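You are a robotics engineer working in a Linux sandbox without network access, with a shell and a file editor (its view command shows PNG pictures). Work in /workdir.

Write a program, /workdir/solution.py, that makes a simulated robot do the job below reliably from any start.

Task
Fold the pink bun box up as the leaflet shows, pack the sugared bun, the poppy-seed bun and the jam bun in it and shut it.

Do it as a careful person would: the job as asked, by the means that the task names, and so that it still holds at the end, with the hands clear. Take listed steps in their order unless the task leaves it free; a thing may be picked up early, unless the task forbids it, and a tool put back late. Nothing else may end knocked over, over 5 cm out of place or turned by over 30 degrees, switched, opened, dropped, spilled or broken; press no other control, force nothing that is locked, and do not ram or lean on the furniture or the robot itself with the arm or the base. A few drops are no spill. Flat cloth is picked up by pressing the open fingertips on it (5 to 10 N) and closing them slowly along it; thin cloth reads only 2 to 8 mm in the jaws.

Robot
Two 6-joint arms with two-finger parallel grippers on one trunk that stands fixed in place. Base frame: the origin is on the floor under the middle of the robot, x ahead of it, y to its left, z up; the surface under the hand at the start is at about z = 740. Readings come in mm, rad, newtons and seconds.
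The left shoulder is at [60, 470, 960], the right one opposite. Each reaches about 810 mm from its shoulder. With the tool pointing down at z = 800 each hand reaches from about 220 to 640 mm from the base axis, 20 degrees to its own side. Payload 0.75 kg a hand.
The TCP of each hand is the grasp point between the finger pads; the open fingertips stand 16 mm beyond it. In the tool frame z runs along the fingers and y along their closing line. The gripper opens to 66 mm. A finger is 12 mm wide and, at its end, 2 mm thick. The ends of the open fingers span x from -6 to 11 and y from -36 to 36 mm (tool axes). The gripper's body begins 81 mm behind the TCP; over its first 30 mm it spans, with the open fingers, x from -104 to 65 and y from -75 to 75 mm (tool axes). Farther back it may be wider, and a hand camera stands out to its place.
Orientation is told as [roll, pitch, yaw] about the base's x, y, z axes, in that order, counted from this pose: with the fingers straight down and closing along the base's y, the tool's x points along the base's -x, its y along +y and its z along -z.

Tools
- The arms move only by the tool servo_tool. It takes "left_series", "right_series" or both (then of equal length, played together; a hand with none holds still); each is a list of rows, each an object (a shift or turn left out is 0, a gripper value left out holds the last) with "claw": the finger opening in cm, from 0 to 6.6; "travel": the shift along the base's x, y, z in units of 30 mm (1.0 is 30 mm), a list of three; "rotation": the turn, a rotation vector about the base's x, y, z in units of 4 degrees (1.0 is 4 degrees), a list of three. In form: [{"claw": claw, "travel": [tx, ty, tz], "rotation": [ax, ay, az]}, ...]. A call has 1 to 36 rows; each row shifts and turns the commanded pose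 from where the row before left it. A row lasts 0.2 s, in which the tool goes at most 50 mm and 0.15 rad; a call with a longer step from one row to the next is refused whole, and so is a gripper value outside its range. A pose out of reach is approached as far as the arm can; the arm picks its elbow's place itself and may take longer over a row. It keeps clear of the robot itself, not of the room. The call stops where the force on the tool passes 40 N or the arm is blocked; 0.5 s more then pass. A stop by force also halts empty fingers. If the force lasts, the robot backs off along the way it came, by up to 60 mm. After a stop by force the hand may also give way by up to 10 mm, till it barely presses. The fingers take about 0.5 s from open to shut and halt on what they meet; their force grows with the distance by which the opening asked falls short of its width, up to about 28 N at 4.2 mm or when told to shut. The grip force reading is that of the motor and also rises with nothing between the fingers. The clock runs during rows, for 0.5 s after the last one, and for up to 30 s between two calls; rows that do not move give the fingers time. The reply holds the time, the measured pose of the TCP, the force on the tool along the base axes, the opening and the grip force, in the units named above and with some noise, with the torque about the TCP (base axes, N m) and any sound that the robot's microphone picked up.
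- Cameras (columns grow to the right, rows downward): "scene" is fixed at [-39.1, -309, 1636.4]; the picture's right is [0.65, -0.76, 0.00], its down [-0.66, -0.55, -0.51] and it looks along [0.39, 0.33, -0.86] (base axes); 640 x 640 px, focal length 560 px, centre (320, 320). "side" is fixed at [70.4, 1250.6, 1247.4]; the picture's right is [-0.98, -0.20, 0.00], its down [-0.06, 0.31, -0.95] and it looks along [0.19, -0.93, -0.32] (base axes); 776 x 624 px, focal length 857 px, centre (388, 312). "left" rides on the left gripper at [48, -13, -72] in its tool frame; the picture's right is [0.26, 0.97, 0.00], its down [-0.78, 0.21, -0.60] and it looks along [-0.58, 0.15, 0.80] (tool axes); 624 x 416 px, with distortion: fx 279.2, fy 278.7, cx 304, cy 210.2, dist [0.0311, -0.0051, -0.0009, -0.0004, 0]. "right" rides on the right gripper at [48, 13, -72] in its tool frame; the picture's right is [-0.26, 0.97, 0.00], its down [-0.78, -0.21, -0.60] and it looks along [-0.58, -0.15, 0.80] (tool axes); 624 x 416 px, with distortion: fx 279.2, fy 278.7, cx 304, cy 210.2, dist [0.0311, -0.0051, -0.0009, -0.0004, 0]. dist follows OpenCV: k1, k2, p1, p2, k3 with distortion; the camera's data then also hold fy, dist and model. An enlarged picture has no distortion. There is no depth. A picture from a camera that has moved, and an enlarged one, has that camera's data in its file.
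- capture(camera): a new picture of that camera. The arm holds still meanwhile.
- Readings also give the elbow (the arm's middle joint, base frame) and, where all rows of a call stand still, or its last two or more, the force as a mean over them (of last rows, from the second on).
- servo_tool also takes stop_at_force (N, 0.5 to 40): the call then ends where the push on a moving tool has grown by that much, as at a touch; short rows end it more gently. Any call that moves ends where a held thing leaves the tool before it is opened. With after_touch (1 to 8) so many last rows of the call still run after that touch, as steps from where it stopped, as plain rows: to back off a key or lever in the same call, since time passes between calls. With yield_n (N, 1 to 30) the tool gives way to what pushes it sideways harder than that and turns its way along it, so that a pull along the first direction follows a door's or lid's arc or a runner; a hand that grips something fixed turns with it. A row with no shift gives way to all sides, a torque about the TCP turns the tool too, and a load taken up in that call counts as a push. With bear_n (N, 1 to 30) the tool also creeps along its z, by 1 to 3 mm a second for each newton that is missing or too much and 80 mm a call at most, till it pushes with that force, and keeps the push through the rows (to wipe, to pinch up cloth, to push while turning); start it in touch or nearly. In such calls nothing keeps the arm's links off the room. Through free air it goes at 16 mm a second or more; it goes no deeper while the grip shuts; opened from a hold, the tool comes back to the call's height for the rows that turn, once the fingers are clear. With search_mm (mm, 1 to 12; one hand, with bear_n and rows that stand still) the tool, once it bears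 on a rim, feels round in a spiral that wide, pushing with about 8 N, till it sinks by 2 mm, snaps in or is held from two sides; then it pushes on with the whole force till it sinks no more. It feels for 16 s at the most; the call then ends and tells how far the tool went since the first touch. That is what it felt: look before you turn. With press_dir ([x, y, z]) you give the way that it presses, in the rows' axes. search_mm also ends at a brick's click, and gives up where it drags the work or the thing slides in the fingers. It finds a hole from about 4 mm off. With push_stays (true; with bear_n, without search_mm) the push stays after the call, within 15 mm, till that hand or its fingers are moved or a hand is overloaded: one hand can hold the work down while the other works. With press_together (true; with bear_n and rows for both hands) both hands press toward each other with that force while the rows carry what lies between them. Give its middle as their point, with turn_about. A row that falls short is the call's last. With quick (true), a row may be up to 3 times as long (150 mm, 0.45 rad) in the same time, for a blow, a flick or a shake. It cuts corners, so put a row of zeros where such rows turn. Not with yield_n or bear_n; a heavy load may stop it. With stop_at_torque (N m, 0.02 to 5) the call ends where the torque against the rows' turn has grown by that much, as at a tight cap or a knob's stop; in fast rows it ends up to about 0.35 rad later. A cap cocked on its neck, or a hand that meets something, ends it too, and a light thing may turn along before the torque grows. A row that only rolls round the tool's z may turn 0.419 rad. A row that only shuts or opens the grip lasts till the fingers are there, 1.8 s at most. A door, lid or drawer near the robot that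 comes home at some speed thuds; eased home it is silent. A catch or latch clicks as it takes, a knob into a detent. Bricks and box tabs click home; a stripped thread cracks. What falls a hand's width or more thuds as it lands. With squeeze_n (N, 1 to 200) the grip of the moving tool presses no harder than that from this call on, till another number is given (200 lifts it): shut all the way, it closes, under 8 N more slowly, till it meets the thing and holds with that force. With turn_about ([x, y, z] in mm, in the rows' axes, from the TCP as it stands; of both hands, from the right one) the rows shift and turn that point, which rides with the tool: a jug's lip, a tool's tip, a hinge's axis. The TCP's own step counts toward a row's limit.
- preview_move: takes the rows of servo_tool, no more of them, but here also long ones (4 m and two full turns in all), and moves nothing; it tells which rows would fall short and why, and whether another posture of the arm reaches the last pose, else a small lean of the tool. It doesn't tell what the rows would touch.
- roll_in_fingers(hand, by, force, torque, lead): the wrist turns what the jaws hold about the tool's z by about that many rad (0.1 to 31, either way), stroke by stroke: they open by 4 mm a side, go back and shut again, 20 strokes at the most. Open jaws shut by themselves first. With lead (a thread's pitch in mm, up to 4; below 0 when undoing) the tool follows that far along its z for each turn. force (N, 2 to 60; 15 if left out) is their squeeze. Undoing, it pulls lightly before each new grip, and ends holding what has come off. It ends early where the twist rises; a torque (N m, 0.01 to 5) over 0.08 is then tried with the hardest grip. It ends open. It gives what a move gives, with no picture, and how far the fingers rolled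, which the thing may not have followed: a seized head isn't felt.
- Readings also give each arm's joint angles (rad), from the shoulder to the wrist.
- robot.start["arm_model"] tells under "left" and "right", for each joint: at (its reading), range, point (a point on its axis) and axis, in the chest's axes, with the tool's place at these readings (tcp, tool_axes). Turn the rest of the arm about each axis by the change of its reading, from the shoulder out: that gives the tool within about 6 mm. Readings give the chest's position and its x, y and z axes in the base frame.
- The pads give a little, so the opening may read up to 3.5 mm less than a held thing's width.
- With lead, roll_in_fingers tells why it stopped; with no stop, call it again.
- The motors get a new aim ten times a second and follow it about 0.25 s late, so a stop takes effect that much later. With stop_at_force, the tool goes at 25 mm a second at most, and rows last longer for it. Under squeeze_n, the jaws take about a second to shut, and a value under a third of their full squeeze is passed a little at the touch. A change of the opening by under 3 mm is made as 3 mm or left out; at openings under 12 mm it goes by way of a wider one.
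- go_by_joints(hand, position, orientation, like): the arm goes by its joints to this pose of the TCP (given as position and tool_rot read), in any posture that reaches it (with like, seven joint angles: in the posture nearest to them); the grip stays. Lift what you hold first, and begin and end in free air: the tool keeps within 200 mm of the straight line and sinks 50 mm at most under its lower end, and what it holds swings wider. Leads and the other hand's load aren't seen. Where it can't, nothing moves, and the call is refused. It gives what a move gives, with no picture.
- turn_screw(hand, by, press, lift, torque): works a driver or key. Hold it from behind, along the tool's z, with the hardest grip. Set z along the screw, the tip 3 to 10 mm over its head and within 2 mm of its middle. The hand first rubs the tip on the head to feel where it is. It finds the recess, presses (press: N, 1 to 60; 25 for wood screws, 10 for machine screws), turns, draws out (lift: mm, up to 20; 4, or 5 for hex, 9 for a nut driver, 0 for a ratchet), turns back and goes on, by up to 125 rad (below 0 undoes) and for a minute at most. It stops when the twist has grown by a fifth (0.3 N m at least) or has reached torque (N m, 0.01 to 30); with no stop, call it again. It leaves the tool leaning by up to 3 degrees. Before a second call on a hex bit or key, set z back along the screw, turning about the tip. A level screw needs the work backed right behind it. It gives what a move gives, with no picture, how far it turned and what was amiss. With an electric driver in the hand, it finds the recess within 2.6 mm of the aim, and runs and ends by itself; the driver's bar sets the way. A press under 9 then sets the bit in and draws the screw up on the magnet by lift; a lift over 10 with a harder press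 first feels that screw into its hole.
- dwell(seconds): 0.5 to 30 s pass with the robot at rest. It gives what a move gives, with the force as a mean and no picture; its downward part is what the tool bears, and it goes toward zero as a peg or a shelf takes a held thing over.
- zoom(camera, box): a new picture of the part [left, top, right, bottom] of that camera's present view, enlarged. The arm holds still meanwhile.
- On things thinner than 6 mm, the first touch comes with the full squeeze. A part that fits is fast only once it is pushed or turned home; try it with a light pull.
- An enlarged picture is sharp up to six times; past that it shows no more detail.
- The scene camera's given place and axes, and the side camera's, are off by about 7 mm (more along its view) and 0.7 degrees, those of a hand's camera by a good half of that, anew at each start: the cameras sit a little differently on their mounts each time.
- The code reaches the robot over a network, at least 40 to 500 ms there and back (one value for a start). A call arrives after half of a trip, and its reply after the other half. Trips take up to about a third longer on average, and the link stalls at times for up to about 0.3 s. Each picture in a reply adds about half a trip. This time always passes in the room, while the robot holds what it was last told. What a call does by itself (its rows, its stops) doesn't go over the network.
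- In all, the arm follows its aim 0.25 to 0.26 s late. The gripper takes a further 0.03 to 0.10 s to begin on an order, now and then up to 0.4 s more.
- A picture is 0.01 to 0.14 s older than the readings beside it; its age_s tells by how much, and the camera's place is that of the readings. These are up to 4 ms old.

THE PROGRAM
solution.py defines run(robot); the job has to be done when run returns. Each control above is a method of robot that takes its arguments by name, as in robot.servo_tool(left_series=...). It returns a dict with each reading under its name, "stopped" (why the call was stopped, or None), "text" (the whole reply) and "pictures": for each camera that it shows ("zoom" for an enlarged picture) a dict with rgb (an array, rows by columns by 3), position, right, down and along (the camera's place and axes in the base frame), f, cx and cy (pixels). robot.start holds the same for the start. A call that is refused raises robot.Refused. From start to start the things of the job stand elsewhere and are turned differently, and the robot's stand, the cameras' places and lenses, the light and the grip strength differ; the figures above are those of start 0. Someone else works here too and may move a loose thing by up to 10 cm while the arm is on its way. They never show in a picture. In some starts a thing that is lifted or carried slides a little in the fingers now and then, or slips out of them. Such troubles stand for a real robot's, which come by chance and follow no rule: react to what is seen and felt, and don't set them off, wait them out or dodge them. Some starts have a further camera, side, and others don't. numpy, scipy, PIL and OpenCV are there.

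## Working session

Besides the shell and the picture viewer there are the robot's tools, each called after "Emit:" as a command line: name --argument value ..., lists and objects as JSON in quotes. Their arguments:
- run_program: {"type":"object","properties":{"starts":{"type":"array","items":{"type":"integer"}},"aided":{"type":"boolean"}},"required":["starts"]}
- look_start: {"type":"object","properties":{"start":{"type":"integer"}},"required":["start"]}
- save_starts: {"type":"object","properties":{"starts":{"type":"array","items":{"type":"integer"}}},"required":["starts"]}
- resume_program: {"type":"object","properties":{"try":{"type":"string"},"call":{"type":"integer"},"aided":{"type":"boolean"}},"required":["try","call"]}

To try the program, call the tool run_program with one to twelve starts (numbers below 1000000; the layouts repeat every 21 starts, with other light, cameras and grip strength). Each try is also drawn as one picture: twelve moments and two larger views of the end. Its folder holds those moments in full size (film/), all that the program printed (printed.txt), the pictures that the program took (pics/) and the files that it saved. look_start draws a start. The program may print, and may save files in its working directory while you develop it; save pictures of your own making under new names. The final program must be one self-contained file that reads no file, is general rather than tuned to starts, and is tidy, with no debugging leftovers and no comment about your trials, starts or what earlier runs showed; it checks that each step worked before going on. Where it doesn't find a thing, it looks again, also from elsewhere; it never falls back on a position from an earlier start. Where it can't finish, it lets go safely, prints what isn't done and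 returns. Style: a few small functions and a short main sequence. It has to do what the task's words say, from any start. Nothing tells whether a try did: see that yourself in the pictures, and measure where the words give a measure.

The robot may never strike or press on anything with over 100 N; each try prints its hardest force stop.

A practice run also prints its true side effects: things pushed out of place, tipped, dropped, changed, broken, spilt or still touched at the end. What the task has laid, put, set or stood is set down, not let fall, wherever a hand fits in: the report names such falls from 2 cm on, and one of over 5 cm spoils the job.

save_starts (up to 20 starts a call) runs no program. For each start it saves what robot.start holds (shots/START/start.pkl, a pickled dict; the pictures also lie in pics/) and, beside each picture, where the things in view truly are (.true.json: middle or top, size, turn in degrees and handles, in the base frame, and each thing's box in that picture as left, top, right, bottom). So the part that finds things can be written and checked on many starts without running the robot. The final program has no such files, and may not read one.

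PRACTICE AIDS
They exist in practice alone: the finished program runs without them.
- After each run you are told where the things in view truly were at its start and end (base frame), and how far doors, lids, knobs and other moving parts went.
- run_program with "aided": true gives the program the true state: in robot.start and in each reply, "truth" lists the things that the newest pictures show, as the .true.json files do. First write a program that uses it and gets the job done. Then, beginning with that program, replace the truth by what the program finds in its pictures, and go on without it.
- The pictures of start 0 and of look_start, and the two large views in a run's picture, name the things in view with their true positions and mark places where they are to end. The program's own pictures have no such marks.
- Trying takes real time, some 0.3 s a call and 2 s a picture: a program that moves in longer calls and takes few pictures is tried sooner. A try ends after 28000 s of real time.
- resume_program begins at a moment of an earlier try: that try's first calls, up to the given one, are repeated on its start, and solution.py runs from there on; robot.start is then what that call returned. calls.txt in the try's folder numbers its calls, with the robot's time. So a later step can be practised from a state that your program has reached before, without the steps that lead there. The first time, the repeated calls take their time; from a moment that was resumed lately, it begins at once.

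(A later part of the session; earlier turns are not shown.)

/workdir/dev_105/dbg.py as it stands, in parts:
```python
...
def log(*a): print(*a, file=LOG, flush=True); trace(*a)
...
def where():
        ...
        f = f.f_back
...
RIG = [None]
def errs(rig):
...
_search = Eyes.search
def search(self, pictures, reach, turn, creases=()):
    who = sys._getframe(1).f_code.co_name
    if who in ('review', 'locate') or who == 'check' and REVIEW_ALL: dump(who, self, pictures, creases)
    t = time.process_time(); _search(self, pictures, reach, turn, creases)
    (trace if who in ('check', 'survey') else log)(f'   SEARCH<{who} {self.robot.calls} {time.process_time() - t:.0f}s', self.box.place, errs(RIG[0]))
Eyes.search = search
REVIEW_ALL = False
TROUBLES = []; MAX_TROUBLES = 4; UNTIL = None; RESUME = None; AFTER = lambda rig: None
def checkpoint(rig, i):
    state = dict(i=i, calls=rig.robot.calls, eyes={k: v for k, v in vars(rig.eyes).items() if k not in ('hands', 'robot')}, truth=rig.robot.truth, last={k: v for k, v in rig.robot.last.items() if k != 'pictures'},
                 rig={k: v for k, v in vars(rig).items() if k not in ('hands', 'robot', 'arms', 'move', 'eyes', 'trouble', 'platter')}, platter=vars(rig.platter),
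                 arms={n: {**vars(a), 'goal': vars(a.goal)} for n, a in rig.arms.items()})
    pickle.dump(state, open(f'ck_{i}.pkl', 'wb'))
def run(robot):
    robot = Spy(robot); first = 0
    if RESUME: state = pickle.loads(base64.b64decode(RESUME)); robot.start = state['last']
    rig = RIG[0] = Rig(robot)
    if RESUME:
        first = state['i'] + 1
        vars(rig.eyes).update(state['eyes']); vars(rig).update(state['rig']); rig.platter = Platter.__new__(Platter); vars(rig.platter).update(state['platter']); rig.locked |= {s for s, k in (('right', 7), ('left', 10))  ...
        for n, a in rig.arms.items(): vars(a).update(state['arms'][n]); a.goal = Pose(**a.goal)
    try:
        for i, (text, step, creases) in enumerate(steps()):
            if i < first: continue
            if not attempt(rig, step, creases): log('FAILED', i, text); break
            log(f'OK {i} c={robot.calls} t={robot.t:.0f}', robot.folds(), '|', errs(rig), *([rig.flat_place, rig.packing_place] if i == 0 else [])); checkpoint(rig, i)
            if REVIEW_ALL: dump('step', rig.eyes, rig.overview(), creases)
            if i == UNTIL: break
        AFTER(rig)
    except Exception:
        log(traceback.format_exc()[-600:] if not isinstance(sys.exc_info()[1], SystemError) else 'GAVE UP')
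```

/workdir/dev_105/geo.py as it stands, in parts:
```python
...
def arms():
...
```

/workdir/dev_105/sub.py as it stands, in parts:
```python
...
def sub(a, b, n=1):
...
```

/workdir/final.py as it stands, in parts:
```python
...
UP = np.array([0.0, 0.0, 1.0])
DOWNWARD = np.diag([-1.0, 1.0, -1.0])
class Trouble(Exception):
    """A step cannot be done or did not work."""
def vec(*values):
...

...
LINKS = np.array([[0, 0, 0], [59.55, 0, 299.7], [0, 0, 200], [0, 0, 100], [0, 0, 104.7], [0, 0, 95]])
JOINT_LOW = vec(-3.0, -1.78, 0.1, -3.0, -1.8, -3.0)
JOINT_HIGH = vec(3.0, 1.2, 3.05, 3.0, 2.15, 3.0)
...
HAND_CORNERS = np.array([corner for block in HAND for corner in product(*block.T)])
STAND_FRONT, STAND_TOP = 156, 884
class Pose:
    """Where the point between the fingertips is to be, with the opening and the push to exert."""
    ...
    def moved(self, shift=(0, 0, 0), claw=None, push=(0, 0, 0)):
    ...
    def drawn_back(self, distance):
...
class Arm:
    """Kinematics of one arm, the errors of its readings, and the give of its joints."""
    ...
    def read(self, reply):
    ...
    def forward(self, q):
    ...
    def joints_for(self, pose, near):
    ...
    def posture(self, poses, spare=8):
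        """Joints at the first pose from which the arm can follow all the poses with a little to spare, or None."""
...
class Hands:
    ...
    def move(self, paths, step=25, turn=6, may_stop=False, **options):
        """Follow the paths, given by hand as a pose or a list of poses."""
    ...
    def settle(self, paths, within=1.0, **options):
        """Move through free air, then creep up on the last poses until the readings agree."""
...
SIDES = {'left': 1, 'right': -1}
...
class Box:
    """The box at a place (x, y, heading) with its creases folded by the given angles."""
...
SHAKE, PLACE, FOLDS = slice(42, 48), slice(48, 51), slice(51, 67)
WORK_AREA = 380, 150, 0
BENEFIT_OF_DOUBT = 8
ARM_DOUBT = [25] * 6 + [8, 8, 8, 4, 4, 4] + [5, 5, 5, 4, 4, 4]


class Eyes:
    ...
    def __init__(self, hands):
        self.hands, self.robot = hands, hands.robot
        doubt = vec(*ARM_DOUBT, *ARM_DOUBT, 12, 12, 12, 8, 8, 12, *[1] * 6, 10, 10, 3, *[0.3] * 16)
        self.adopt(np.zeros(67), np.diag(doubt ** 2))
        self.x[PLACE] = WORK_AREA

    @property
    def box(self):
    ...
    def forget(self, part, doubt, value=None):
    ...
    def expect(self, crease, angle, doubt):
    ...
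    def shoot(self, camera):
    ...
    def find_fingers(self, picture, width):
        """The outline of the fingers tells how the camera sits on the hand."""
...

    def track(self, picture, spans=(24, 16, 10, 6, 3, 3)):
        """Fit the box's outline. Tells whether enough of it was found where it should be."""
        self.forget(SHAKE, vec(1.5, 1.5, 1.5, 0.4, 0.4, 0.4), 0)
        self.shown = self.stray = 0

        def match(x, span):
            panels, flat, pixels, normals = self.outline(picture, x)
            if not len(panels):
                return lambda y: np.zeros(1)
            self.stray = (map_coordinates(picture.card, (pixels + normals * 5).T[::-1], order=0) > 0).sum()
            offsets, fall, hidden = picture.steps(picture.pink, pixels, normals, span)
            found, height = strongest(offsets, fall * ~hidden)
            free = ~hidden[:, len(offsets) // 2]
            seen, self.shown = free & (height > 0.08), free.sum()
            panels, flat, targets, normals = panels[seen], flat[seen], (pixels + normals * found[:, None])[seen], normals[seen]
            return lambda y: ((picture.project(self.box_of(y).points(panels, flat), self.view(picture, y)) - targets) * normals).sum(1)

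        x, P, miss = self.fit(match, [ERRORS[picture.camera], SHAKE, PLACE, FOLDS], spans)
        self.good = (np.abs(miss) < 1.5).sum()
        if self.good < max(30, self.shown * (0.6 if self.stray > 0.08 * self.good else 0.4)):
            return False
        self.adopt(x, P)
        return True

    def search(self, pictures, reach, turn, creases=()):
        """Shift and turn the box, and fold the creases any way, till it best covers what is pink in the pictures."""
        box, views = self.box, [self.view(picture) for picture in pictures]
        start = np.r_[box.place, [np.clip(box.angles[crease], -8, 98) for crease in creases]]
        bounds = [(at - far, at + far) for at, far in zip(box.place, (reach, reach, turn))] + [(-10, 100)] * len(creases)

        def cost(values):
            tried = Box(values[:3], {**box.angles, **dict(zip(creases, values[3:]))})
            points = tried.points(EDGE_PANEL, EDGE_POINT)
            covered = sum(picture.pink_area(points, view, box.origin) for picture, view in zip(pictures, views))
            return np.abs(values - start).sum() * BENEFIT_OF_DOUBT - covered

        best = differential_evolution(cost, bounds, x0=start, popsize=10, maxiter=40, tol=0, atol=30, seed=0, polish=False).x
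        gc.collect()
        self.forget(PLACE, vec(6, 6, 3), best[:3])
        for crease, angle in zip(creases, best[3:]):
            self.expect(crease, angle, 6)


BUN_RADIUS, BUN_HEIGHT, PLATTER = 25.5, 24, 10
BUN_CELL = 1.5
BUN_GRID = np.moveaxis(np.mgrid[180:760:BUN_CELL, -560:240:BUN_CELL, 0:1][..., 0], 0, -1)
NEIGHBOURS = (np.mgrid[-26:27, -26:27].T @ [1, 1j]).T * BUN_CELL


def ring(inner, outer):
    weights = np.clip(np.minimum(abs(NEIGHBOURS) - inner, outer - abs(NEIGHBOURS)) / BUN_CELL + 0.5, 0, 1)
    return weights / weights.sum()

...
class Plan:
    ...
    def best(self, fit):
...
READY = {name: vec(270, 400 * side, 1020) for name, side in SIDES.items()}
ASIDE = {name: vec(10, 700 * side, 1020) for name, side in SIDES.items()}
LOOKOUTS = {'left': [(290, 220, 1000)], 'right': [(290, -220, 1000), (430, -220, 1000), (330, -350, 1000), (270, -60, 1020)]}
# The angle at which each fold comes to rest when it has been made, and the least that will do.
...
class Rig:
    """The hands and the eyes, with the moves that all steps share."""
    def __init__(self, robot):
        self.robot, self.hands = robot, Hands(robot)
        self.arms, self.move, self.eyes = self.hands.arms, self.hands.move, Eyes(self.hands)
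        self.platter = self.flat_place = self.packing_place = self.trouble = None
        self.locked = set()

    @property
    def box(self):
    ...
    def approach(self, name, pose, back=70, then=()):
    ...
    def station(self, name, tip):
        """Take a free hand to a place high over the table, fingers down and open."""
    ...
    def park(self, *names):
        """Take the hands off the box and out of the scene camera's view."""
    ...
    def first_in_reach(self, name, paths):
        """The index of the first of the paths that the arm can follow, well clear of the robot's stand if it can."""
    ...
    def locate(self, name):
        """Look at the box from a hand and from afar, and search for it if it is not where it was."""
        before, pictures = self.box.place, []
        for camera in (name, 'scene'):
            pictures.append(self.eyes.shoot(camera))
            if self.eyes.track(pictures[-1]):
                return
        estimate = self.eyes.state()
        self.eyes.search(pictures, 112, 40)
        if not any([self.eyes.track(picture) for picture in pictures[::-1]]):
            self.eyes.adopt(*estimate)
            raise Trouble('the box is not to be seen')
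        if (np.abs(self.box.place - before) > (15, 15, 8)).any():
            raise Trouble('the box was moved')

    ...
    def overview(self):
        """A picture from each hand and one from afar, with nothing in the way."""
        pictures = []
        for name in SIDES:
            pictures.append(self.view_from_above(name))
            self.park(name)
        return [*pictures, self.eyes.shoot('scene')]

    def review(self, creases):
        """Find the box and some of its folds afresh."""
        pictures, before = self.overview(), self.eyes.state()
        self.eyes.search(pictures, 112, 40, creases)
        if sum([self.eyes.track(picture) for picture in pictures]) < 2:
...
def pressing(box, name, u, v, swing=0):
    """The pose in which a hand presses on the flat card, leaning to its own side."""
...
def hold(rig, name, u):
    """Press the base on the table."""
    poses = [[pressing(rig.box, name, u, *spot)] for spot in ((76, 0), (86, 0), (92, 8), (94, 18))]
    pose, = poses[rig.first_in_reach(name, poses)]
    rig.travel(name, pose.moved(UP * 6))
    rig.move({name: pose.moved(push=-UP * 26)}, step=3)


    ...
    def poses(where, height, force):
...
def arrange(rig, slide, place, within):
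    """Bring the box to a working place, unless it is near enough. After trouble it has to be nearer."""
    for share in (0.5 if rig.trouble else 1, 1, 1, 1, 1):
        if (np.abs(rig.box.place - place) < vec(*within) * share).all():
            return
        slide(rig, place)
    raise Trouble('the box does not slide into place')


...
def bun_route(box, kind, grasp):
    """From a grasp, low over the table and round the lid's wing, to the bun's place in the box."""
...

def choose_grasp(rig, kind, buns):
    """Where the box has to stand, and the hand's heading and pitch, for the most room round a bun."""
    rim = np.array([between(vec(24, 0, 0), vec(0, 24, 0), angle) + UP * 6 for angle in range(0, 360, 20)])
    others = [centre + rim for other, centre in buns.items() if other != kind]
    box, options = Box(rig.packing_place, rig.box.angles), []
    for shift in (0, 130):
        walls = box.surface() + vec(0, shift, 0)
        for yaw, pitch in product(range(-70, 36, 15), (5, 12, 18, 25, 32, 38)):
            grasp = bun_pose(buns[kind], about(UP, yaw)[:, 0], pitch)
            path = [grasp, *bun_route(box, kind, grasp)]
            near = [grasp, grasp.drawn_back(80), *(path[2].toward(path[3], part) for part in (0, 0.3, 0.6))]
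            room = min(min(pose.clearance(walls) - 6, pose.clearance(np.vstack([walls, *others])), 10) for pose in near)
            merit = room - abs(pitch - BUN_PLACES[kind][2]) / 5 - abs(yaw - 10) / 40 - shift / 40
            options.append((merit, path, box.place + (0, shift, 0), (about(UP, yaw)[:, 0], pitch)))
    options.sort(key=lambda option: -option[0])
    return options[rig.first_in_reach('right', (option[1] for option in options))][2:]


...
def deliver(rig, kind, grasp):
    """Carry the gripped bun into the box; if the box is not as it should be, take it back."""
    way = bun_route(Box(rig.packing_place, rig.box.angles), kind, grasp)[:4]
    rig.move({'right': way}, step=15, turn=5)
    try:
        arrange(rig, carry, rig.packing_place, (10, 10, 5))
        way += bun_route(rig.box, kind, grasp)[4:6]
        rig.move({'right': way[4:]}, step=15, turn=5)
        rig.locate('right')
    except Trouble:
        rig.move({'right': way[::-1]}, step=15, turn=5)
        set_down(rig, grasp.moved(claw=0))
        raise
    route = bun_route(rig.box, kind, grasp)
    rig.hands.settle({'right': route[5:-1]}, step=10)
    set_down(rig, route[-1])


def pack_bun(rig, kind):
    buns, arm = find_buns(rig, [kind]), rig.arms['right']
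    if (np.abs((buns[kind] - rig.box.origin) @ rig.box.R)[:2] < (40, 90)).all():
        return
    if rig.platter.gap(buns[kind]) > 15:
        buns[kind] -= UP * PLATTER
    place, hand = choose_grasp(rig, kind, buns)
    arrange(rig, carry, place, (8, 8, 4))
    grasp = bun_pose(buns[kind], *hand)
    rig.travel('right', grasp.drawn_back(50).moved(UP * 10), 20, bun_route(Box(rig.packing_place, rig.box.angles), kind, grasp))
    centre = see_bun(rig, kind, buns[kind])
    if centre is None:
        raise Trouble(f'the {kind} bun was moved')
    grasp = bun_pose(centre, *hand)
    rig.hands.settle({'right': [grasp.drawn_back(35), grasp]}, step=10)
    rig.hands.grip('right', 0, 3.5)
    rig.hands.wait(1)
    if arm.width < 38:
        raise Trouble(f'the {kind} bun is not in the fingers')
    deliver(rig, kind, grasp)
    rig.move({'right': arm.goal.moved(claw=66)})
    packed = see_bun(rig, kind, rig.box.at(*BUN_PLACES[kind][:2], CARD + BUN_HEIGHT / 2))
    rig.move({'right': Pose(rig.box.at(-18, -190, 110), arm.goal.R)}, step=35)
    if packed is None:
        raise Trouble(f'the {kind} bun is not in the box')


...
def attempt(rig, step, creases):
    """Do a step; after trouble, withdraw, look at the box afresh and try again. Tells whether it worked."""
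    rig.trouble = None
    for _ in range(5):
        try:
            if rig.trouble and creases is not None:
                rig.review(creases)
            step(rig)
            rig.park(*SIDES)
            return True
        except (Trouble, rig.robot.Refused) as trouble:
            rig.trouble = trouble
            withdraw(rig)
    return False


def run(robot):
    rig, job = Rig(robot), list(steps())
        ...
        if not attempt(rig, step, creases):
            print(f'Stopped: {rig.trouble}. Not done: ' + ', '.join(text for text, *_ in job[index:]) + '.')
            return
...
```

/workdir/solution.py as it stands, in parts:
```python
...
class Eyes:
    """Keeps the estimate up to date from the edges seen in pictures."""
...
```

```bash
cd /workdir; cat dev/sub.py mk.sh; grep -n "hold(" dev/{rig,ops,main,lid}.py; cat dev/ops.py
```

```text
import glob
FILES=[f'/workdir/dev/{f}.py' for f in ('core','eye','bun','rig','ops','lid','main','dbg')]
def sub(a, b, n=1):
    hit=[f for f in FILES if a in open(f).read()]
    assert len(hit)==1, (hit, a[:80])
    s=open(hit[0]).read()
    assert n==0 or s.count(a)==n, (s.count(a), a[:80])
    open(hit[0],'w').write(s.replace(a,b))
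#!/bin/bash
# mk.sh 'python lines' [run-folder step]
cat dev/core.py dev/eye.py dev/bun.py dev/rig.py dev/ops.py dev/lid.py dev/main.py > final.py
cat final.py dev/dbg.py > solution.py; echo -e "$1" >> solution.py
if [ -n "$2" ]; then python3 - "$2" "$3" <<'P'
import sys,base64,glob,pickle
d=glob.glob(f'runs/{sys.argv[1]}')[0];b=open(f'{d}/ck_{sys.argv[2]}.pkl','rb').read()
open('solution.py','a').write(f"\nRESUME = {base64.b64encode(b)!r}\n")
print(d,'call',pickle.loads(b)['calls'])
P
fi
python3 -m py_compile solution.py
dev/rig.py:210:def hold(rig, name, u):
dev/ops.py:89:    hold(rig, OTHER[name], 26)
dev/main.py:53:        hold(rig, 'left', 8)


# ---------------------------------------------------------------- folding

# For each flap that lies on the table: where its edge is taken, which way the hand's bulk faces, how far it is rocked.
EDGES = {'left back ear': ((79, 151.8), vec(1, 0, 0), 38), 'right back ear': ((79, -151.8), vec(1, 0, 0), 38),
         'right inner': ((-28, -232.8), vec(1, 0, 0), 35), 'front': ((-114.7, 22), vec(0, 1, 0), 28),
         'left inner': ((-6, 231), vec(-1, 0, 0), 30)}


def pinch_path(box, crease, tilt):
    """One pad finds a flat flap's edge while the other fingertip presses on the card; then the hand rocks back."""
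    edge, bulk, top = EDGES[crease]
    out, bulk = box.R @ PANELS[crease][2], box.R @ bulk

    def tilted(angle):
        return between(out, UP, angle) * 33, aim(between(-UP, out, angle), bulk)

    def finding(angle, gap, height=0, down=0, inward=0):
        half, R = tilted(angle)
        return Pose(box.at(*edge, height) + out * gap - half, R, 66, -UP * down - out * inward)

    def rocking(angle):
        half, R = tilted(angle)
        return Pose(box.at(*edge, CARD) - out * 67 + half, R, 52, -UP * 22)

    return ([finding(-4, 4, 12), finding(-4, 4, 5), finding(-4, 3, 0, 3), finding(-4, -1, 0, 3, 2),
             finding(tilt, -1, 0, 3, 1), finding(tilt, -1, 0, 22)],
            [rocking(angle) for angle in np.arange(tilt + 0.5, 3, 0.5)], [rocking(angle) for angle in np.linspace(6, top, 5)])


def raised(box, crease):
    return box.angles[crease] > 0.3 * EDGES[crease][2] - 2


def pinch_up(rig, crease):
    """Raise a flap's edge off the table, unless it stands off it already."""
    arm, top = rig.arms['left'], EDGES[crease][2]
    for tilt in (-1.2, -0.6, -1.8, -1.2):
        if raised(rig.box, crease):
            return
        rig.approach('left', pinch_path(rig.box, crease, tilt)[0][0], 25)
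        find, lift, rock = pinch_path(rig.box, crease, tilt)
        rig.hands.settle({'left': find[1]})
        rig.move({'left': find[2:]}, step=2)
        rig.hands.grip('left', 52, 6)
        rig.move({'left': lift}, may_stop=True)
        held = arm.width > 56
        if held:
            rig.move({'left': rock}, turn=4, may_stop=True, squeeze_n=12)
            rig.hands.wait(2)
        rig.move({'left': arm.goal.moved(push=-UP * 5)}, may_stop=True)
        rig.hands.grip('left', 66)
        rig.move({'left': [arm.goal.moved(UP * 8 + rig.box.R @ PANELS[crease][2] * 8), find[0].moved(UP * 40)]})
        rig.eyes.expect(crease, held * (top * 0.55 - 4), 6)
        rig.eyes.loosen(4, 2)
        rig.locate('left')
    if not raised(rig.box, crease):
        raise Trouble(f'the {crease} does not come up')


def sweep_path(box, crease, end, leans, pitch):
    """One pad takes a flap's raised edge along and lays the flap over."""
    (_, at, out, _), (edge, bulk, _) = PANELS[crease], EDGES[crease]
    length, start = (vec(*edge, 0) - at) @ out, min(box.angles[crease] * 0.75, 45)
    hinge, out, bulk = box.at(*(edge - out[:2] * length), CARD / 2), box.R @ out, box.R @ bulk
    below = min((length * sind(start) - 0.5) / sind(84 - leans[0]), 0.3 * length)

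    def pad(angle, gap=0, press=0, height=0):
        lean = np.interp(angle, (50, 178), leans)
        R = aim(between(between(-UP, -out, lean), bulk, pitch), bulk)
        outer, along = R[:, 1] * np.sign(R[:, 1] @ out), between(out, UP, angle)
        depth = np.interp(angle, (50 - leans[0], 80 - leans[0], 178), (below, 0.3 * length, 0.42 * length))
        point = hinge + along * length - between(out, UP, max(angle, 84 - lean)) * depth + out * gap
        point[2] = max(point[2], TABLE + 4.9 * abs(R[2, 0]) + 2.3 * abs(outer[2]) + CARD * 2 * angle / 180) + height
        claw = np.interp(angle, (90, 140), (66, 36))
        return Pose(point - outer * claw / 2, R, claw, -along * press)

    return [pad(start, 13, 0, 10), pad(start, 12)] + [pad(a, 0, np.interp(a, (40, 70), (3, 0))) for a in np.linspace(start, end, 14)]


SWEEP_LEANS = (((2, 2), 0), ((2, 30), 0), ((14, 30), 0), ((14, 30), 20), ((20, 45), 22), ((28, 48), 30))


def sweep_over(rig, name, crease, end, seconds, options):
    """Fold a flap far over while the other hand holds the base, so that it springs back to upright."""
    pinch_up(rig, crease)
    rig.park(name)
    hold(rig, OTHER[name], 26)
    choice = options[rig.first_in_reach(name, [sweep_path(rig.box, crease, end, *option) for option in options])]
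    path = sweep_path(rig.box, crease, end, *choice)
    rig.approach(name, path[0], then=path)
    path = sweep_path(rig.box, crease, end, *choice)
    rig.hands.settle({name: path[1]})
    rig.move({name: path[2:]}, step=8)
    rig.hands.wait(seconds)
    rig.move({name: [pose.moved(UP * 3) for pose in path[:6:-1]] + [path[6].moved(UP * 50)]}, step=15)


def straddle(leading, trailing, R):
    """The pose with one pad at a point, and the other so far from it along the closing line (a vector)."""
    return Pose(leading + trailing / 2, R, np.linalg.norm(trailing))


def roll_path(hinge, out, inward, fingers, bulk, radius):
    """One finger sweeps a standing flap round its crease while the other backs the panel that bears it."""
    R = aim(fingers, bulk)
    path = []
    for angle in (-55, -20, 10, 40, 70, 100, 125, 145, 160, 168):
        point = between(out, inward, angle) * np.interp(angle, (100, 160), (radius, 29))
        behind = np.interp(angle, (100, 160, 176), (14, 4, 1))
        path.append(straddle(hinge + point, -inward * max(point @ inward + behind, 2), R))
    return path


def ear_path(box, side, lean):
    out, front = box.v * SIDES[side], box.turns[NAMES.index('front')]
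    return roll_path(box.on('front', -53.5 - 28, 103.5 * SIDES[side]), out, front[:, 2], between(front[:, 0], -out, lean), -out, 29)


def roll_ear(rig, side):
    lean = (28, 38)[rig.first_in_reach(side, [ear_path(rig.box, side, lean) for lean in (28, 38)])]
    rig.approach(side, ear_path(rig.box, side, lean)[0].drawn_back(45))
    path = ear_path(rig.box, side, lean)
    rig.hands.settle({side: path[0]})
    rig.move({side: path[1:]}, step=10)
    rig.move({side: [path[-1].moved(rig.box.u * 20, 66), path[-1].moved(rig.box.u * 20 + UP * 60, 66)]})
    rig.check(side, f'{side} front ear')


def crank_pose(box, angle):
    """The jaws hold the left back ear and carry it round the back wall's crease, pressing the box on the table."""
    point = box.folded({'back': angle, 'left back ear': 90}).on('left back ear', 53.5 + 9, 103.5 + 40)
    R = aim(between(-UP, box.u, np.interp(angle, (0, 56, 75), (-32, 24, 26))), -box.u)
    down, back = np.interp(angle, (0, 8, 30, 60), (12, 22, 12, 9)), np.interp(angle, (0, 8, 30), (0, 4, 0))
    return Pose(point, R, 0, -UP * down - box.u * back)


def raise_back(rig):
    """Stand the back wall up and keep it so."""
    start = max(rig.box.angles['back'], 0)
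    rig.approach('left', crank_pose(rig.box, start).moved(UP * 45, 50), 15)
    box, angle = rig.box, 89
    path = [crank_pose(box, a) for a in np.linspace(start, angle, 12)]
    rig.hands.settle({'left': [path[0].moved(UP * 30, 36), path[0].moved(claw=30)]})
    rig.clamp('left', ONE_LAYER)
    rig.move({'left': path}, step=4)
    rig.clamp('left', ONE_LAYER)
    rig.eyes.expect('left back ear', 90, 3)
    rig.eyes.expect('back', 85, 6)
    rig.eyes.loosen(5, 3)
    for _ in range(2):
        if not rig.look('scene'):
            rig.eyes.track(rig.view_from_above('right'))
        short = np.clip(89.5 - rig.box.angles['back'], -6, 10)
        if abs(short) < 1.2:
            return
        angle += short
        rig.move({'left': crank_pose(box, angle)})
        rig.eyes.expect('back', 89, 2)
        rig.eyes.loosen(1.5, 1)
    rig.look('scene')


# The outer fingertip (outward from the side wall's crease, height), the opening's pitch, and the push down.
INNER_SWEEP = [(138, 16, 0, 0), (137, 3, 0, 0), (125, 3, 0, 0), (121, 15, 0, 0), (114, 30, 3, 0), (99, 45, 6, 0), (83, 49, 8, 0),
               (68, 48, 12, 0), (51, 43, 16, 0), (39, 31, 18, 0), (33, 17, 18, 0), (31, 7, 18, 2)]


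def inner_path(box, side):
    out = box.v * SIDES[side]
    return [Pose(box.at(6, 105.7 * SIDES[side], height) + out * far, aim(between(between(-UP, -out, 25), box.u, pitch), box.u),
                 0, -UP * down) for far, height, pitch, down in INNER_SWEEP]


def crease_inner(rig, side):
    """Lay the inner wall over, so that it stays standing."""
    path = inner_path(rig.box, side)
    rig.approach(side, path[0].moved(UP * 60, 66), 30, path)
    path = inner_path(rig.box, side)
    rig.hands.settle({side: [path[0].moved(UP * 30), path[1]]})
    rig.move({side: path[2:]}, step=8, turn=4)
    rig.hands.wait(5)
    rig.move({side: [pose.moved() for pose in path[-2:5:-1]] + [path[6].moved(UP * 50, 66)]}, step=12)
    rig.eyes.expect(f'{side} top', 9, 2)
    rig.check(side, f'{side} inner')


def wall_pose(box, side, finger, u, far, height, lean, roll, yaw=0, down=0, inward=0):
    """The open hand comes from outside a side wall, with the corner of its upper (1) or lower (-1) finger at a point."""
    out = box.v * SIDES[side]
    ahead, along = between(-out, box.u, yaw), between(box.u, out, yaw)
    above = between(ahead, UP, lean)
    bulk = between(along, above, roll)
    corner = between(above, -along, roll) * 33 - bulk * 4.9 * min(roll / 20, 1)
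    point = box.at(u, 105.7 * SIDES[side], height) + out * far
    return Pose(point - corner * finger, aim(between(-UP, ahead, lean), bulk), 66, -UP * down - out * inward)


def crease_outer(rig, side):
    """Wedge a fingertip under the outer wall's end and lift it once, so that it stays off the table."""
    def pose(angle, radius, press=0, down=0):
        far, height = radius * cosd(angle), level + radius * sind(angle)
        return wall_pose(rig.box, side, -1, 6, far, height, 38, 0, 0, down + press * sind(angle), press * cosd(angle))

    level = 1.3
    rig.approach(side, pose(0, 78).moved(UP * 75), 10)
    rig.hands.settle({side: [pose(0, 76).moved(UP * 25), pose(0, 74).moved(UP * 3)]})
    rig.move({side: pose(0, 73, 0, 4)}, step=2)
    level += rig.arms[side].pose().tip[2] - pose(0, 73).tip[2]
    rig.move({side: [pose(0, 72, 3, 2), pose(0, 66, 5, 2)]}, step=1.5)
    rig.move({side: [pose(2, 66, 5), pose(6, 66, 5), pose(12, 66, 4)]}, step=2)
    rig.move({side: [pose(angle, 64, 3) for angle in range(22, 80, 11)]}, step=6)
    rig.hands.wait(1)
    rig.move({side: [pose(60, 66), pose(40, 72), pose(25, 85), pose(25, 85).moved(UP * 75)]}, step=12)
    rig.check(side, f'{side} outer')


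# The outer wall's angle, the lower fingertip's distance from its crease, the hand's lean and roll.
WALL_RISE = [(18, 85, 54, 0), (18, 58, 54, 0), (30, 55, 57, 0), (40, 55, 57, 5), (50, 53, 57, 18), (60, 51, 60, 30),
             (70, 48, 64, 40), (80, 46, 67, 48), (90, 45, 70, 53)]


def rise_path(box, side):
    return [wall_pose(box, side, -1, 18, along * cosd(angle) + sind(angle), CARD / 2 + along * sind(angle) - cosd(angle), lean, roll)
            for angle, along, lean, roll in WALL_RISE]


# The upper fingertip's place (outward from the crease, height), the hand's yaw, its push down and inward.
TOP_TOUCH = [(-8, 68, -1, 0, 0), (-8, 65, 0, 6, 0)]
TOP_BEND = [(-9, 65, 7, 12, 1), (-10, 64, 9, 17, 3), (-12, 63, 10, 20, 4), (-13, 62, 10, 24, 3), (-13, 61, 10, 28, 2)]
TOP_KEEP = [(-13, 63, 7, 14, 2), (-12, 64, 3, 9, 1)]
TOP_AFRESH = [(-11, 66, 2, 0, 0), (-11, 70, 2, 0, 0), (-11, 65, 2, 2, 0), (-11, 64, 2, 7, 1)]
TOP_LOCK = [(-11, 63, 4, 15, 3), (-12, 62, 7, 21, 3), (-12, 62, 9, 25, 2), (-13, 61, 10, 29, 2), (-13, 61, 10, 32, 2),
            (-13, 61, 10, 34, 1), (-13, 61, 10, 37, 1)]


def top_path(box, side, rows):
    """The upper finger's edge presses on the wall's top while the lower finger backs the wall."""
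    return [wall_pose(box, side, 1, -38, far, height, 65, 60, *rest) for far, height, *rest in rows]


def home_path(box, side):
    """From inside the box, the shut fingers swing the inner wall down against the ears."""
    out = box.v * SIDES[side]
    R = aim(between(between(-UP, out, 40), box.u, 15), -box.u)
    return [Pose(box.at(17, 105.7 * SIDES[side], height) + out * far, R, 0, out * push) for far, height, push in
            ((-52, 90, 0), (-48, 64, 0), (-42, 42, 0), (-30, 26, 1), (-22, 20, 0), (-14, 14, 1), (-7, 12, 3), (-4, 12, 4))]


def raise_wall(rig, side):
    """Stand the outer wall up and bend its top over the ears."""
    path = rise_path(rig.box, side)
    rig.approach(side, path[0].drawn_back(30).moved(UP * 30), 20, path + top_path(rig.box, side, TOP_BEND))
    path = rise_path(rig.box, side)
    rig.hands.settle({side: path[:2]}, step=10)
    rig.move({side: path[2:]}, step=6, turn=4)
    rig.move({side: top_path(rig.box, side, TOP_TOUCH + TOP_BEND)}, step=3, turn=4)
    rig.move({side: top_path(rig.box, side, TOP_KEEP)}, step=3)
    rig.eyes.expect(f'{side} outer', 88, 3)


def press_home(rig, side, path):
    """Press on the wall's top and on the inner wall until its tabs click into the base."""
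    far, box = OTHER[side], rig.box
    for _ in range(2):
        if rig.hands.clicked or rig.arms[far].lag() > 8:
            return
        rig.move({side: top_path(box, side, TOP_AFRESH)}, step=3)
        rig.move({far: path[5:]}, step=3)
        for pose, pusher in zip(top_path(box, side, TOP_LOCK), (7, 7, 7, 6, 6, 5, 5)):
            rig.move({side: pose, far: path[pusher]}, step=3, may_stop=True, stop_at_force=40)
            rig.hands.wait(1.5)
            if rig.hands.clicked or max(arm.lag() for arm in rig.arms.values()) > 12:
                return
        rig.move({far: path[4], side: top_path(box, side, TOP_KEEP[-1:])}, step=5)


def note_locked(rig, side):
    rig.locked.add(side)
    for crease in ('outer', 'top', 'inner', 'back ear', 'front ear'):
        rig.eyes.expect(f'{side} {crease}', 90, 1)
    rig.eyes.expect('front', 90, 1)
    rig.eyes.expect('back', 87, 2)


def tuck_inner(rig, side):
    """The far hand reaches into the box, helps the inner wall home and comes out again."""
    far, path = OTHER[side], home_path(rig.box, side)
    rig.travel(far, path[0], 40, path)
    rig.move({far: path[1:5]}, step=6)
    press_home(rig, side, path)
    pusher = rig.arms[far].goal.moved(UP * 10 - rig.box.v * SIDES[side] * 25)
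    rig.move({far: [pusher, pusher.drawn_back(90), pusher.drawn_back(95).moved(claw=34)]})


def lock_wall(rig, side):
    rig.hands.clicked = False
    try:
        raise_wall(rig, side)
        rig.let_go(OTHER[side])
        if not rig.hands.clicked:
            tuck_inner(rig, side)
        presser = rig.arms[side].goal
        rig.move({side: [presser.moved(), presser.moved(UP * 15), presser.moved(UP * 15).drawn_back(60)]}, step=8)
    finally:
        if rig.hands.clicked:
            note_locked(rig, side)
    if side not in rig.locked:
        for crease, angle in (('outer', 52), ('top', 33), ('inner', 80)):
            rig.eyes.expect(f'{side} {crease}', angle, 8)
        raise Trouble(f'the {side} wall does not click home')
    rig.eyes.loosen(5, 3)
    rig.check(OTHER[side], f'{side} outer', LOCKED)
```

```bash
cd /workdir; python3 - <<'E'
exec(open('/workdir/dev/sub.py').read())
# 1 survey
sub('''        """Shift and turn the box, and fold the creases any way, till it best covers what is pink in the pictures."""''',
    '''        """Shift, turn and fold the box till it best covers what is pink in the pictures. Gives the area covered."""''')
sub('''        best = differential_evolution(cost, bounds, x0=start, popsize=10, maxiter=40, tol=0, atol=30, seed=0, polish=False).x
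        gc.collect()
        self.forget(PLACE, vec(6, 6, 3), best[:3])
        for crease, angle in zip(creases, best[3:]):
            self.expect(crease, angle, 6)
''', '''        best = differential_evolution(cost, bounds, x0=start, popsize=10, maxiter=40, tol=0, atol=30, seed=0, polish=False)
        gc.collect()
        self.forget(PLACE, vec(6, 6, 3), best.x[:3])
        for crease, angle in zip(creases, best.x[3:]):
            self.expect(crease, angle, 6)
        return -best.fun

    def find_blank(self, pictures):
        """Search the whole work area from several headings, since a blank covers much of itself when it is turned."""
        found = []
        for heading in range(-60, 61, 30):
            self.x[PLACE] = *WORK_AREA, heading
            found.append((self.search(pictures, 256, 20), tuple(self.x[PLACE])))
        self.x[PLACE] = max(found)[1]
        return any([self.track(picture) for picture in pictures])
''')
sub("WORK_AREA = 380, 150, 0\n", "WORK_AREA = 380, 150\n")
sub("        self.x[PLACE] = WORK_AREA\n", "        self.x[PLACE] = *WORK_AREA, 0\n")
sub('''    for name in SIDES:
        rig.station(name, vec(*LOOKOUTS[name][0]))
    pictures = [eyes.shoot(camera) for camera in ('left', 'right', 'scene')]
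    if not all([eyes.find_fingers(picture, 66) for picture in pictures[:2]]):
        raise Trouble('the hand cameras do not show the fingers')
    eyes.search(pictures, 256, 64)
    if not any([eyes.track(picture) for picture in pictures]):
        raise Trouble('the blank is not to be seen')
''', '''    for name, lookouts in LOOKOUTS.items():
        rig.station(name, vec(*lookouts[len(rig.troubles) % len(lookouts)]))
    pictures = [eyes.shoot(name) for name in SIDES]
    if not all([eyes.find_fingers(picture, 66) for picture in pictures]):
        raise Trouble('the hand cameras do not show the fingers')
    if rig.troubles:
        rig.park(*SIDES)
    if not eyes.find_blank([*pictures, eyes.shoot('scene')]):
        raise Trouble('the blank is not to be seen')
''')
sub("LOOKOUTS = {'left': [(290, 220, 1000)], 'right': [(290, -220, 1000), (430, -220, 1000), (330, -350, 1000), (270, -60, 1020)]}",
    "LOOKOUTS = {'left': [(290, 220, 1000), (270, 150, 1020), (330, 300, 1000)],\n            'right': [(290, -220, 1000), (430, -220, 1000), (330, -350, 1000), (270, -60, 1020)]}")
sub("        self.platter = self.flat_place = self.packing_place = self.trouble = None\n        self.locked = set()\n",
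    "        self.platter = self.flat_place = self.packing_place = None\n        self.locked, self.troubles = set(), []\n")
sub("(0.5 if rig.trouble else 1,", "(0.5 if rig.troubles else 1,")
sub('''    rig.trouble = None
    for _ in range(5):
        try:
            if rig.trouble and creases is not None:''', '''    rig.troubles = []
    for _ in range(5):
        try:
            if rig.troubles and creases is not None:''')
sub("            rig.trouble = trouble\n", "            rig.troubles.append(trouble)\n")
sub("{rig.trouble}. Not done", "{rig.troubles[-1]}. Not done")
sub("'move', 'eyes', 'trouble', 'platter')", "'move', 'eyes', 'troubles', 'platter')")
# 2 packing reach
sub('''def choose_grasp(rig, kind, buns):''', '''def draw_packing_place_in(rig, kind):
    """Shift the place of the box toward the right arm as far as that needs it to reach a bun's place well."""
    for _ in range(10):
        route = bun_route(Box(rig.packing_place, rig.box.angles), kind, Pose(READY['right'], DOWNWARD))
        if rig.arms['right'].posture(route[4:], 10) is not None:
            return
        rig.packing_place = rig.packing_place - (1.5, 3, 0)


def route_into_box(rig, kind, grasp):
    """The part of a bun's route that leads over the wall and down into the box as it stands."""
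    route = bun_route(rig.box, kind, grasp)[4:]
    if rig.arms['right'].posture(route, 1) is None:
        raise Trouble('the right hand cannot reach into the box')
    return route


def choose_grasp(rig, kind, buns):''')
sub('''        way += bun_route(rig.box, kind, grasp)[4:6]
        rig.move({'right': way[4:]}, step=15, turn=5)
        rig.locate('right')
''', '''        way += route_into_box(rig, kind, grasp)[:2]
        rig.move({'right': way[4:]}, step=15, turn=5)
        rig.locate('right')
        route = route_into_box(rig, kind, grasp)
''')
sub('''    route = bun_route(rig.box, kind, grasp)
    rig.hands.settle({'right': route[5:-1]}, step=10)
''', '''    rig.hands.settle({'right': route[1:-1]}, step=10)
''')
sub("    place, hand = choose_grasp(rig, kind, buns)\n", "    draw_packing_place_in(rig, kind)\n    place, hand = choose_grasp(rig, kind, buns)\n")
# 3 hold looks first
sub('''    poses = [[pressing(rig.box, name, u, *spot)] for spot in ((76, 0), (86, 0), (92, 8), (94, 18))]
    pose, = poses[rig.first_in_reach(name, poses)]
    rig.travel(name, pose.moved(UP * 6))
''', '''    spots = (76, 0), (86, 0), (92, 8), (94, 18)
    spot = spots[rig.first_in_reach(name, [[pressing(rig.box, name, u, *spot)] for spot in spots])]
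    pose = pressing(rig.box, name, u, *spot)
    rig.approach(name, pose.moved(UP * 6).drawn_back(70), 0, [pose])
    pose = pressing(rig.box, name, u, *spot)
    rig.hands.settle({name: pose.moved(UP * 6)}, step=30)
''')
# 4 locate
sub('''        for camera in (name, 'scene'):
            pictures.append(self.eyes.shoot(camera))
            if self.eyes.track(pictures[-1]):
''', '''        for camera, spans in ((name, WIDE_SPANS), ('scene', WIDE_SPANS[2:])):
            pictures.append(self.eyes.shoot(camera))
            if self.eyes.track(pictures[-1], spans):
''')
sub("    def track(self, picture, spans=(24, 16, 10, 6, 3, 3)):", "    def track(self, picture, spans=WIDE_SPANS):")
sub("BENEFIT_OF_DOUBT = 8\n", "BENEFIT_OF_DOUBT = 8\n# How many pixels to either side an edge is looked for, round by round.\nWIDE_SPANS = 24, 16, 10, 6, 3, 3\n")
sub("t = time.process_time(); _search(self, pictures, reach, turn, creases)", "t = time.process_time(); r = _search(self, pictures, reach, turn, creases)")
sub("(trace if who in ('check', 'survey') else log)(f'   SEARCH<{who} {self.robot.calls} {time.process_time() - t:.0f}s', self.box.place, errs(RIG[0]))",
    "(trace if who in ('check', 'find_blank') else log)(f'   SEARCH<{who} {self.robot.calls} {time.process_time() - t:.0f}s', self.box.place, errs(RIG[0])); return r")
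sub("REVIEW_ALL = False\n", '''REVIEW_ALL = False
MARG = open('margins.txt', 'w')
def slack(arm, q):
    p, R, J, pts = arm.forward(q)
    return np.linalg.norm(LINKS[1]) + 300 - 1 - np.linalg.norm(pts[4] - arm.shoulder), np.degrees(np.minimum(q - JOINT_LOW, JOINT_HIGH - q)[[0, 1, 3, 4, 5]].min())
def stand_room(poses): return min(np.maximum(P[:, 0] - STAND_FRONT, P[:, 2] - STAND_TOP).min() for P in (p.tip + HAND_CORNERS @ p.R.T for p in poses))
_rows = Arm.rows
def rows(self, poses):
    q, out = self.q, []
    try:
        for p in poses: q = self.joints_for(p, q); out.append(slack(self, q))
        print('rows', where(), self.name, *np.min(out, 0).round(), round(stand_room(poses)), RIG[0].robot.calls, file=MARG, flush=True)
    except Trouble: pass
    return _rows(self, poses)
Arm.rows = rows
_fir = Rig.first_in_reach
def fir(self, name, paths):
    paths = list(paths); i = _fir(self, name, paths); arm = self.arms[name]; best = 8
    for path in paths[i:i + 8]:
        while best < 30 and arm.posture([path[0].drawn_back(70), *path], best + 3) is not None: best += 3
    print('first', where(), name, best - 8, i, round(stand_room(paths[i])), self.robot.calls, file=MARG, flush=True); return i
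Rig.first_in_reach = fir
_travel = Rig.travel
def travel(self, name, pose, back=70, then=()):
    way = [pose.drawn_back(back), pose, *then]; best = -3
    while best < 15 and self.arms[name].posture(way, best + 3) is not None: best += 3
    print('travel', where(), name, best, 99, round(stand_room(way)), self.robot.calls, file=MARG, flush=True); return _travel(self, name, pose, back, then)
Rig.travel = travel
''')
E
./mk.sh 'MAX_TROUBLES = 8'; grep -n "rig.trouble\b\|self.trouble\b" final.py; python3 -m pyflakes final.py 2>&1 | head; awk 'length>132' final.py | head; sed -n '/def deliver/,/^def pack_bun/p' final.py
```

```text
python3.13: No module named pyflakes
        keep = np.flatnonzero(((pixels > 0) & (pixels < picture.grey.shape[::-1])).all(1) & ((points - view[0]) @ view[1][:, 2] > 30))
            return lambda y: ((picture.project(self.box_of(y).points(panels, flat), self.view(picture, y)) - targets) * normals).sum(1)
        views = [Pose(spot - out * back, about(np.cross(out, UP), lean + min(back / 4, 20)) @ about(UP, swing * arm.side) @ DOWNWARD, 66)
    return [pad(start, 13, 0, 10), pad(start, 12)] + [pad(a, 0, np.interp(a, (40, 70), (3, 0))) for a in np.linspace(start, end, 14)]
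    return [wall_pose(box, side, -1, 18, along * cosd(angle) + sind(angle), CARD / 2 + along * sind(angle) - cosd(angle), lean, roll)
def deliver(rig, kind, grasp):
    """Carry the gripped bun into the box; if the box is not as it should be, take it back."""
    way = bun_route(Box(rig.packing_place, rig.box.angles), kind, grasp)[:4]
    rig.move({'right': way}, step=15, turn=5)
    try:
        arrange(rig, carry, rig.packing_place, (10, 10, 5))
        way += route_into_box(rig, kind, grasp)[:2]
        rig.move({'right': way[4:]}, step=15, turn=5)
        rig.locate('right')
        route = route_into_box(rig, kind, grasp)
    except Trouble:
        rig.move({'right': way[::-1]}, step=15, turn=5)
        set_down(rig, grasp.moved(claw=0))
        raise
    rig.hands.settle({'right': route[1:-1]}, step=10)
    set_down(rig, route[-1])


def pack_bun(rig, kind):
```

```bash
cd /workdir; cat > dev/svfail.py <<'E'
_fb = Eyes.find_blank
def find_blank(self, pictures):
    r = _fb(self, pictures); k = int(abs(sum(self.robot.start['left_position'])) * 10) % 4
    log('   find_blank', len(RIG[0].troubles), '/', k, r, errs(RIG[0]))
    return r and len(RIG[0].troubles) >= k
Eyes.find_blank = find_blank
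E
./mk.sh 'MAX_TROUBLES = 10'; cat dev/svfail.py >> solution.py; python3 -m py_compile solution.py
```

```text
(no output)
```

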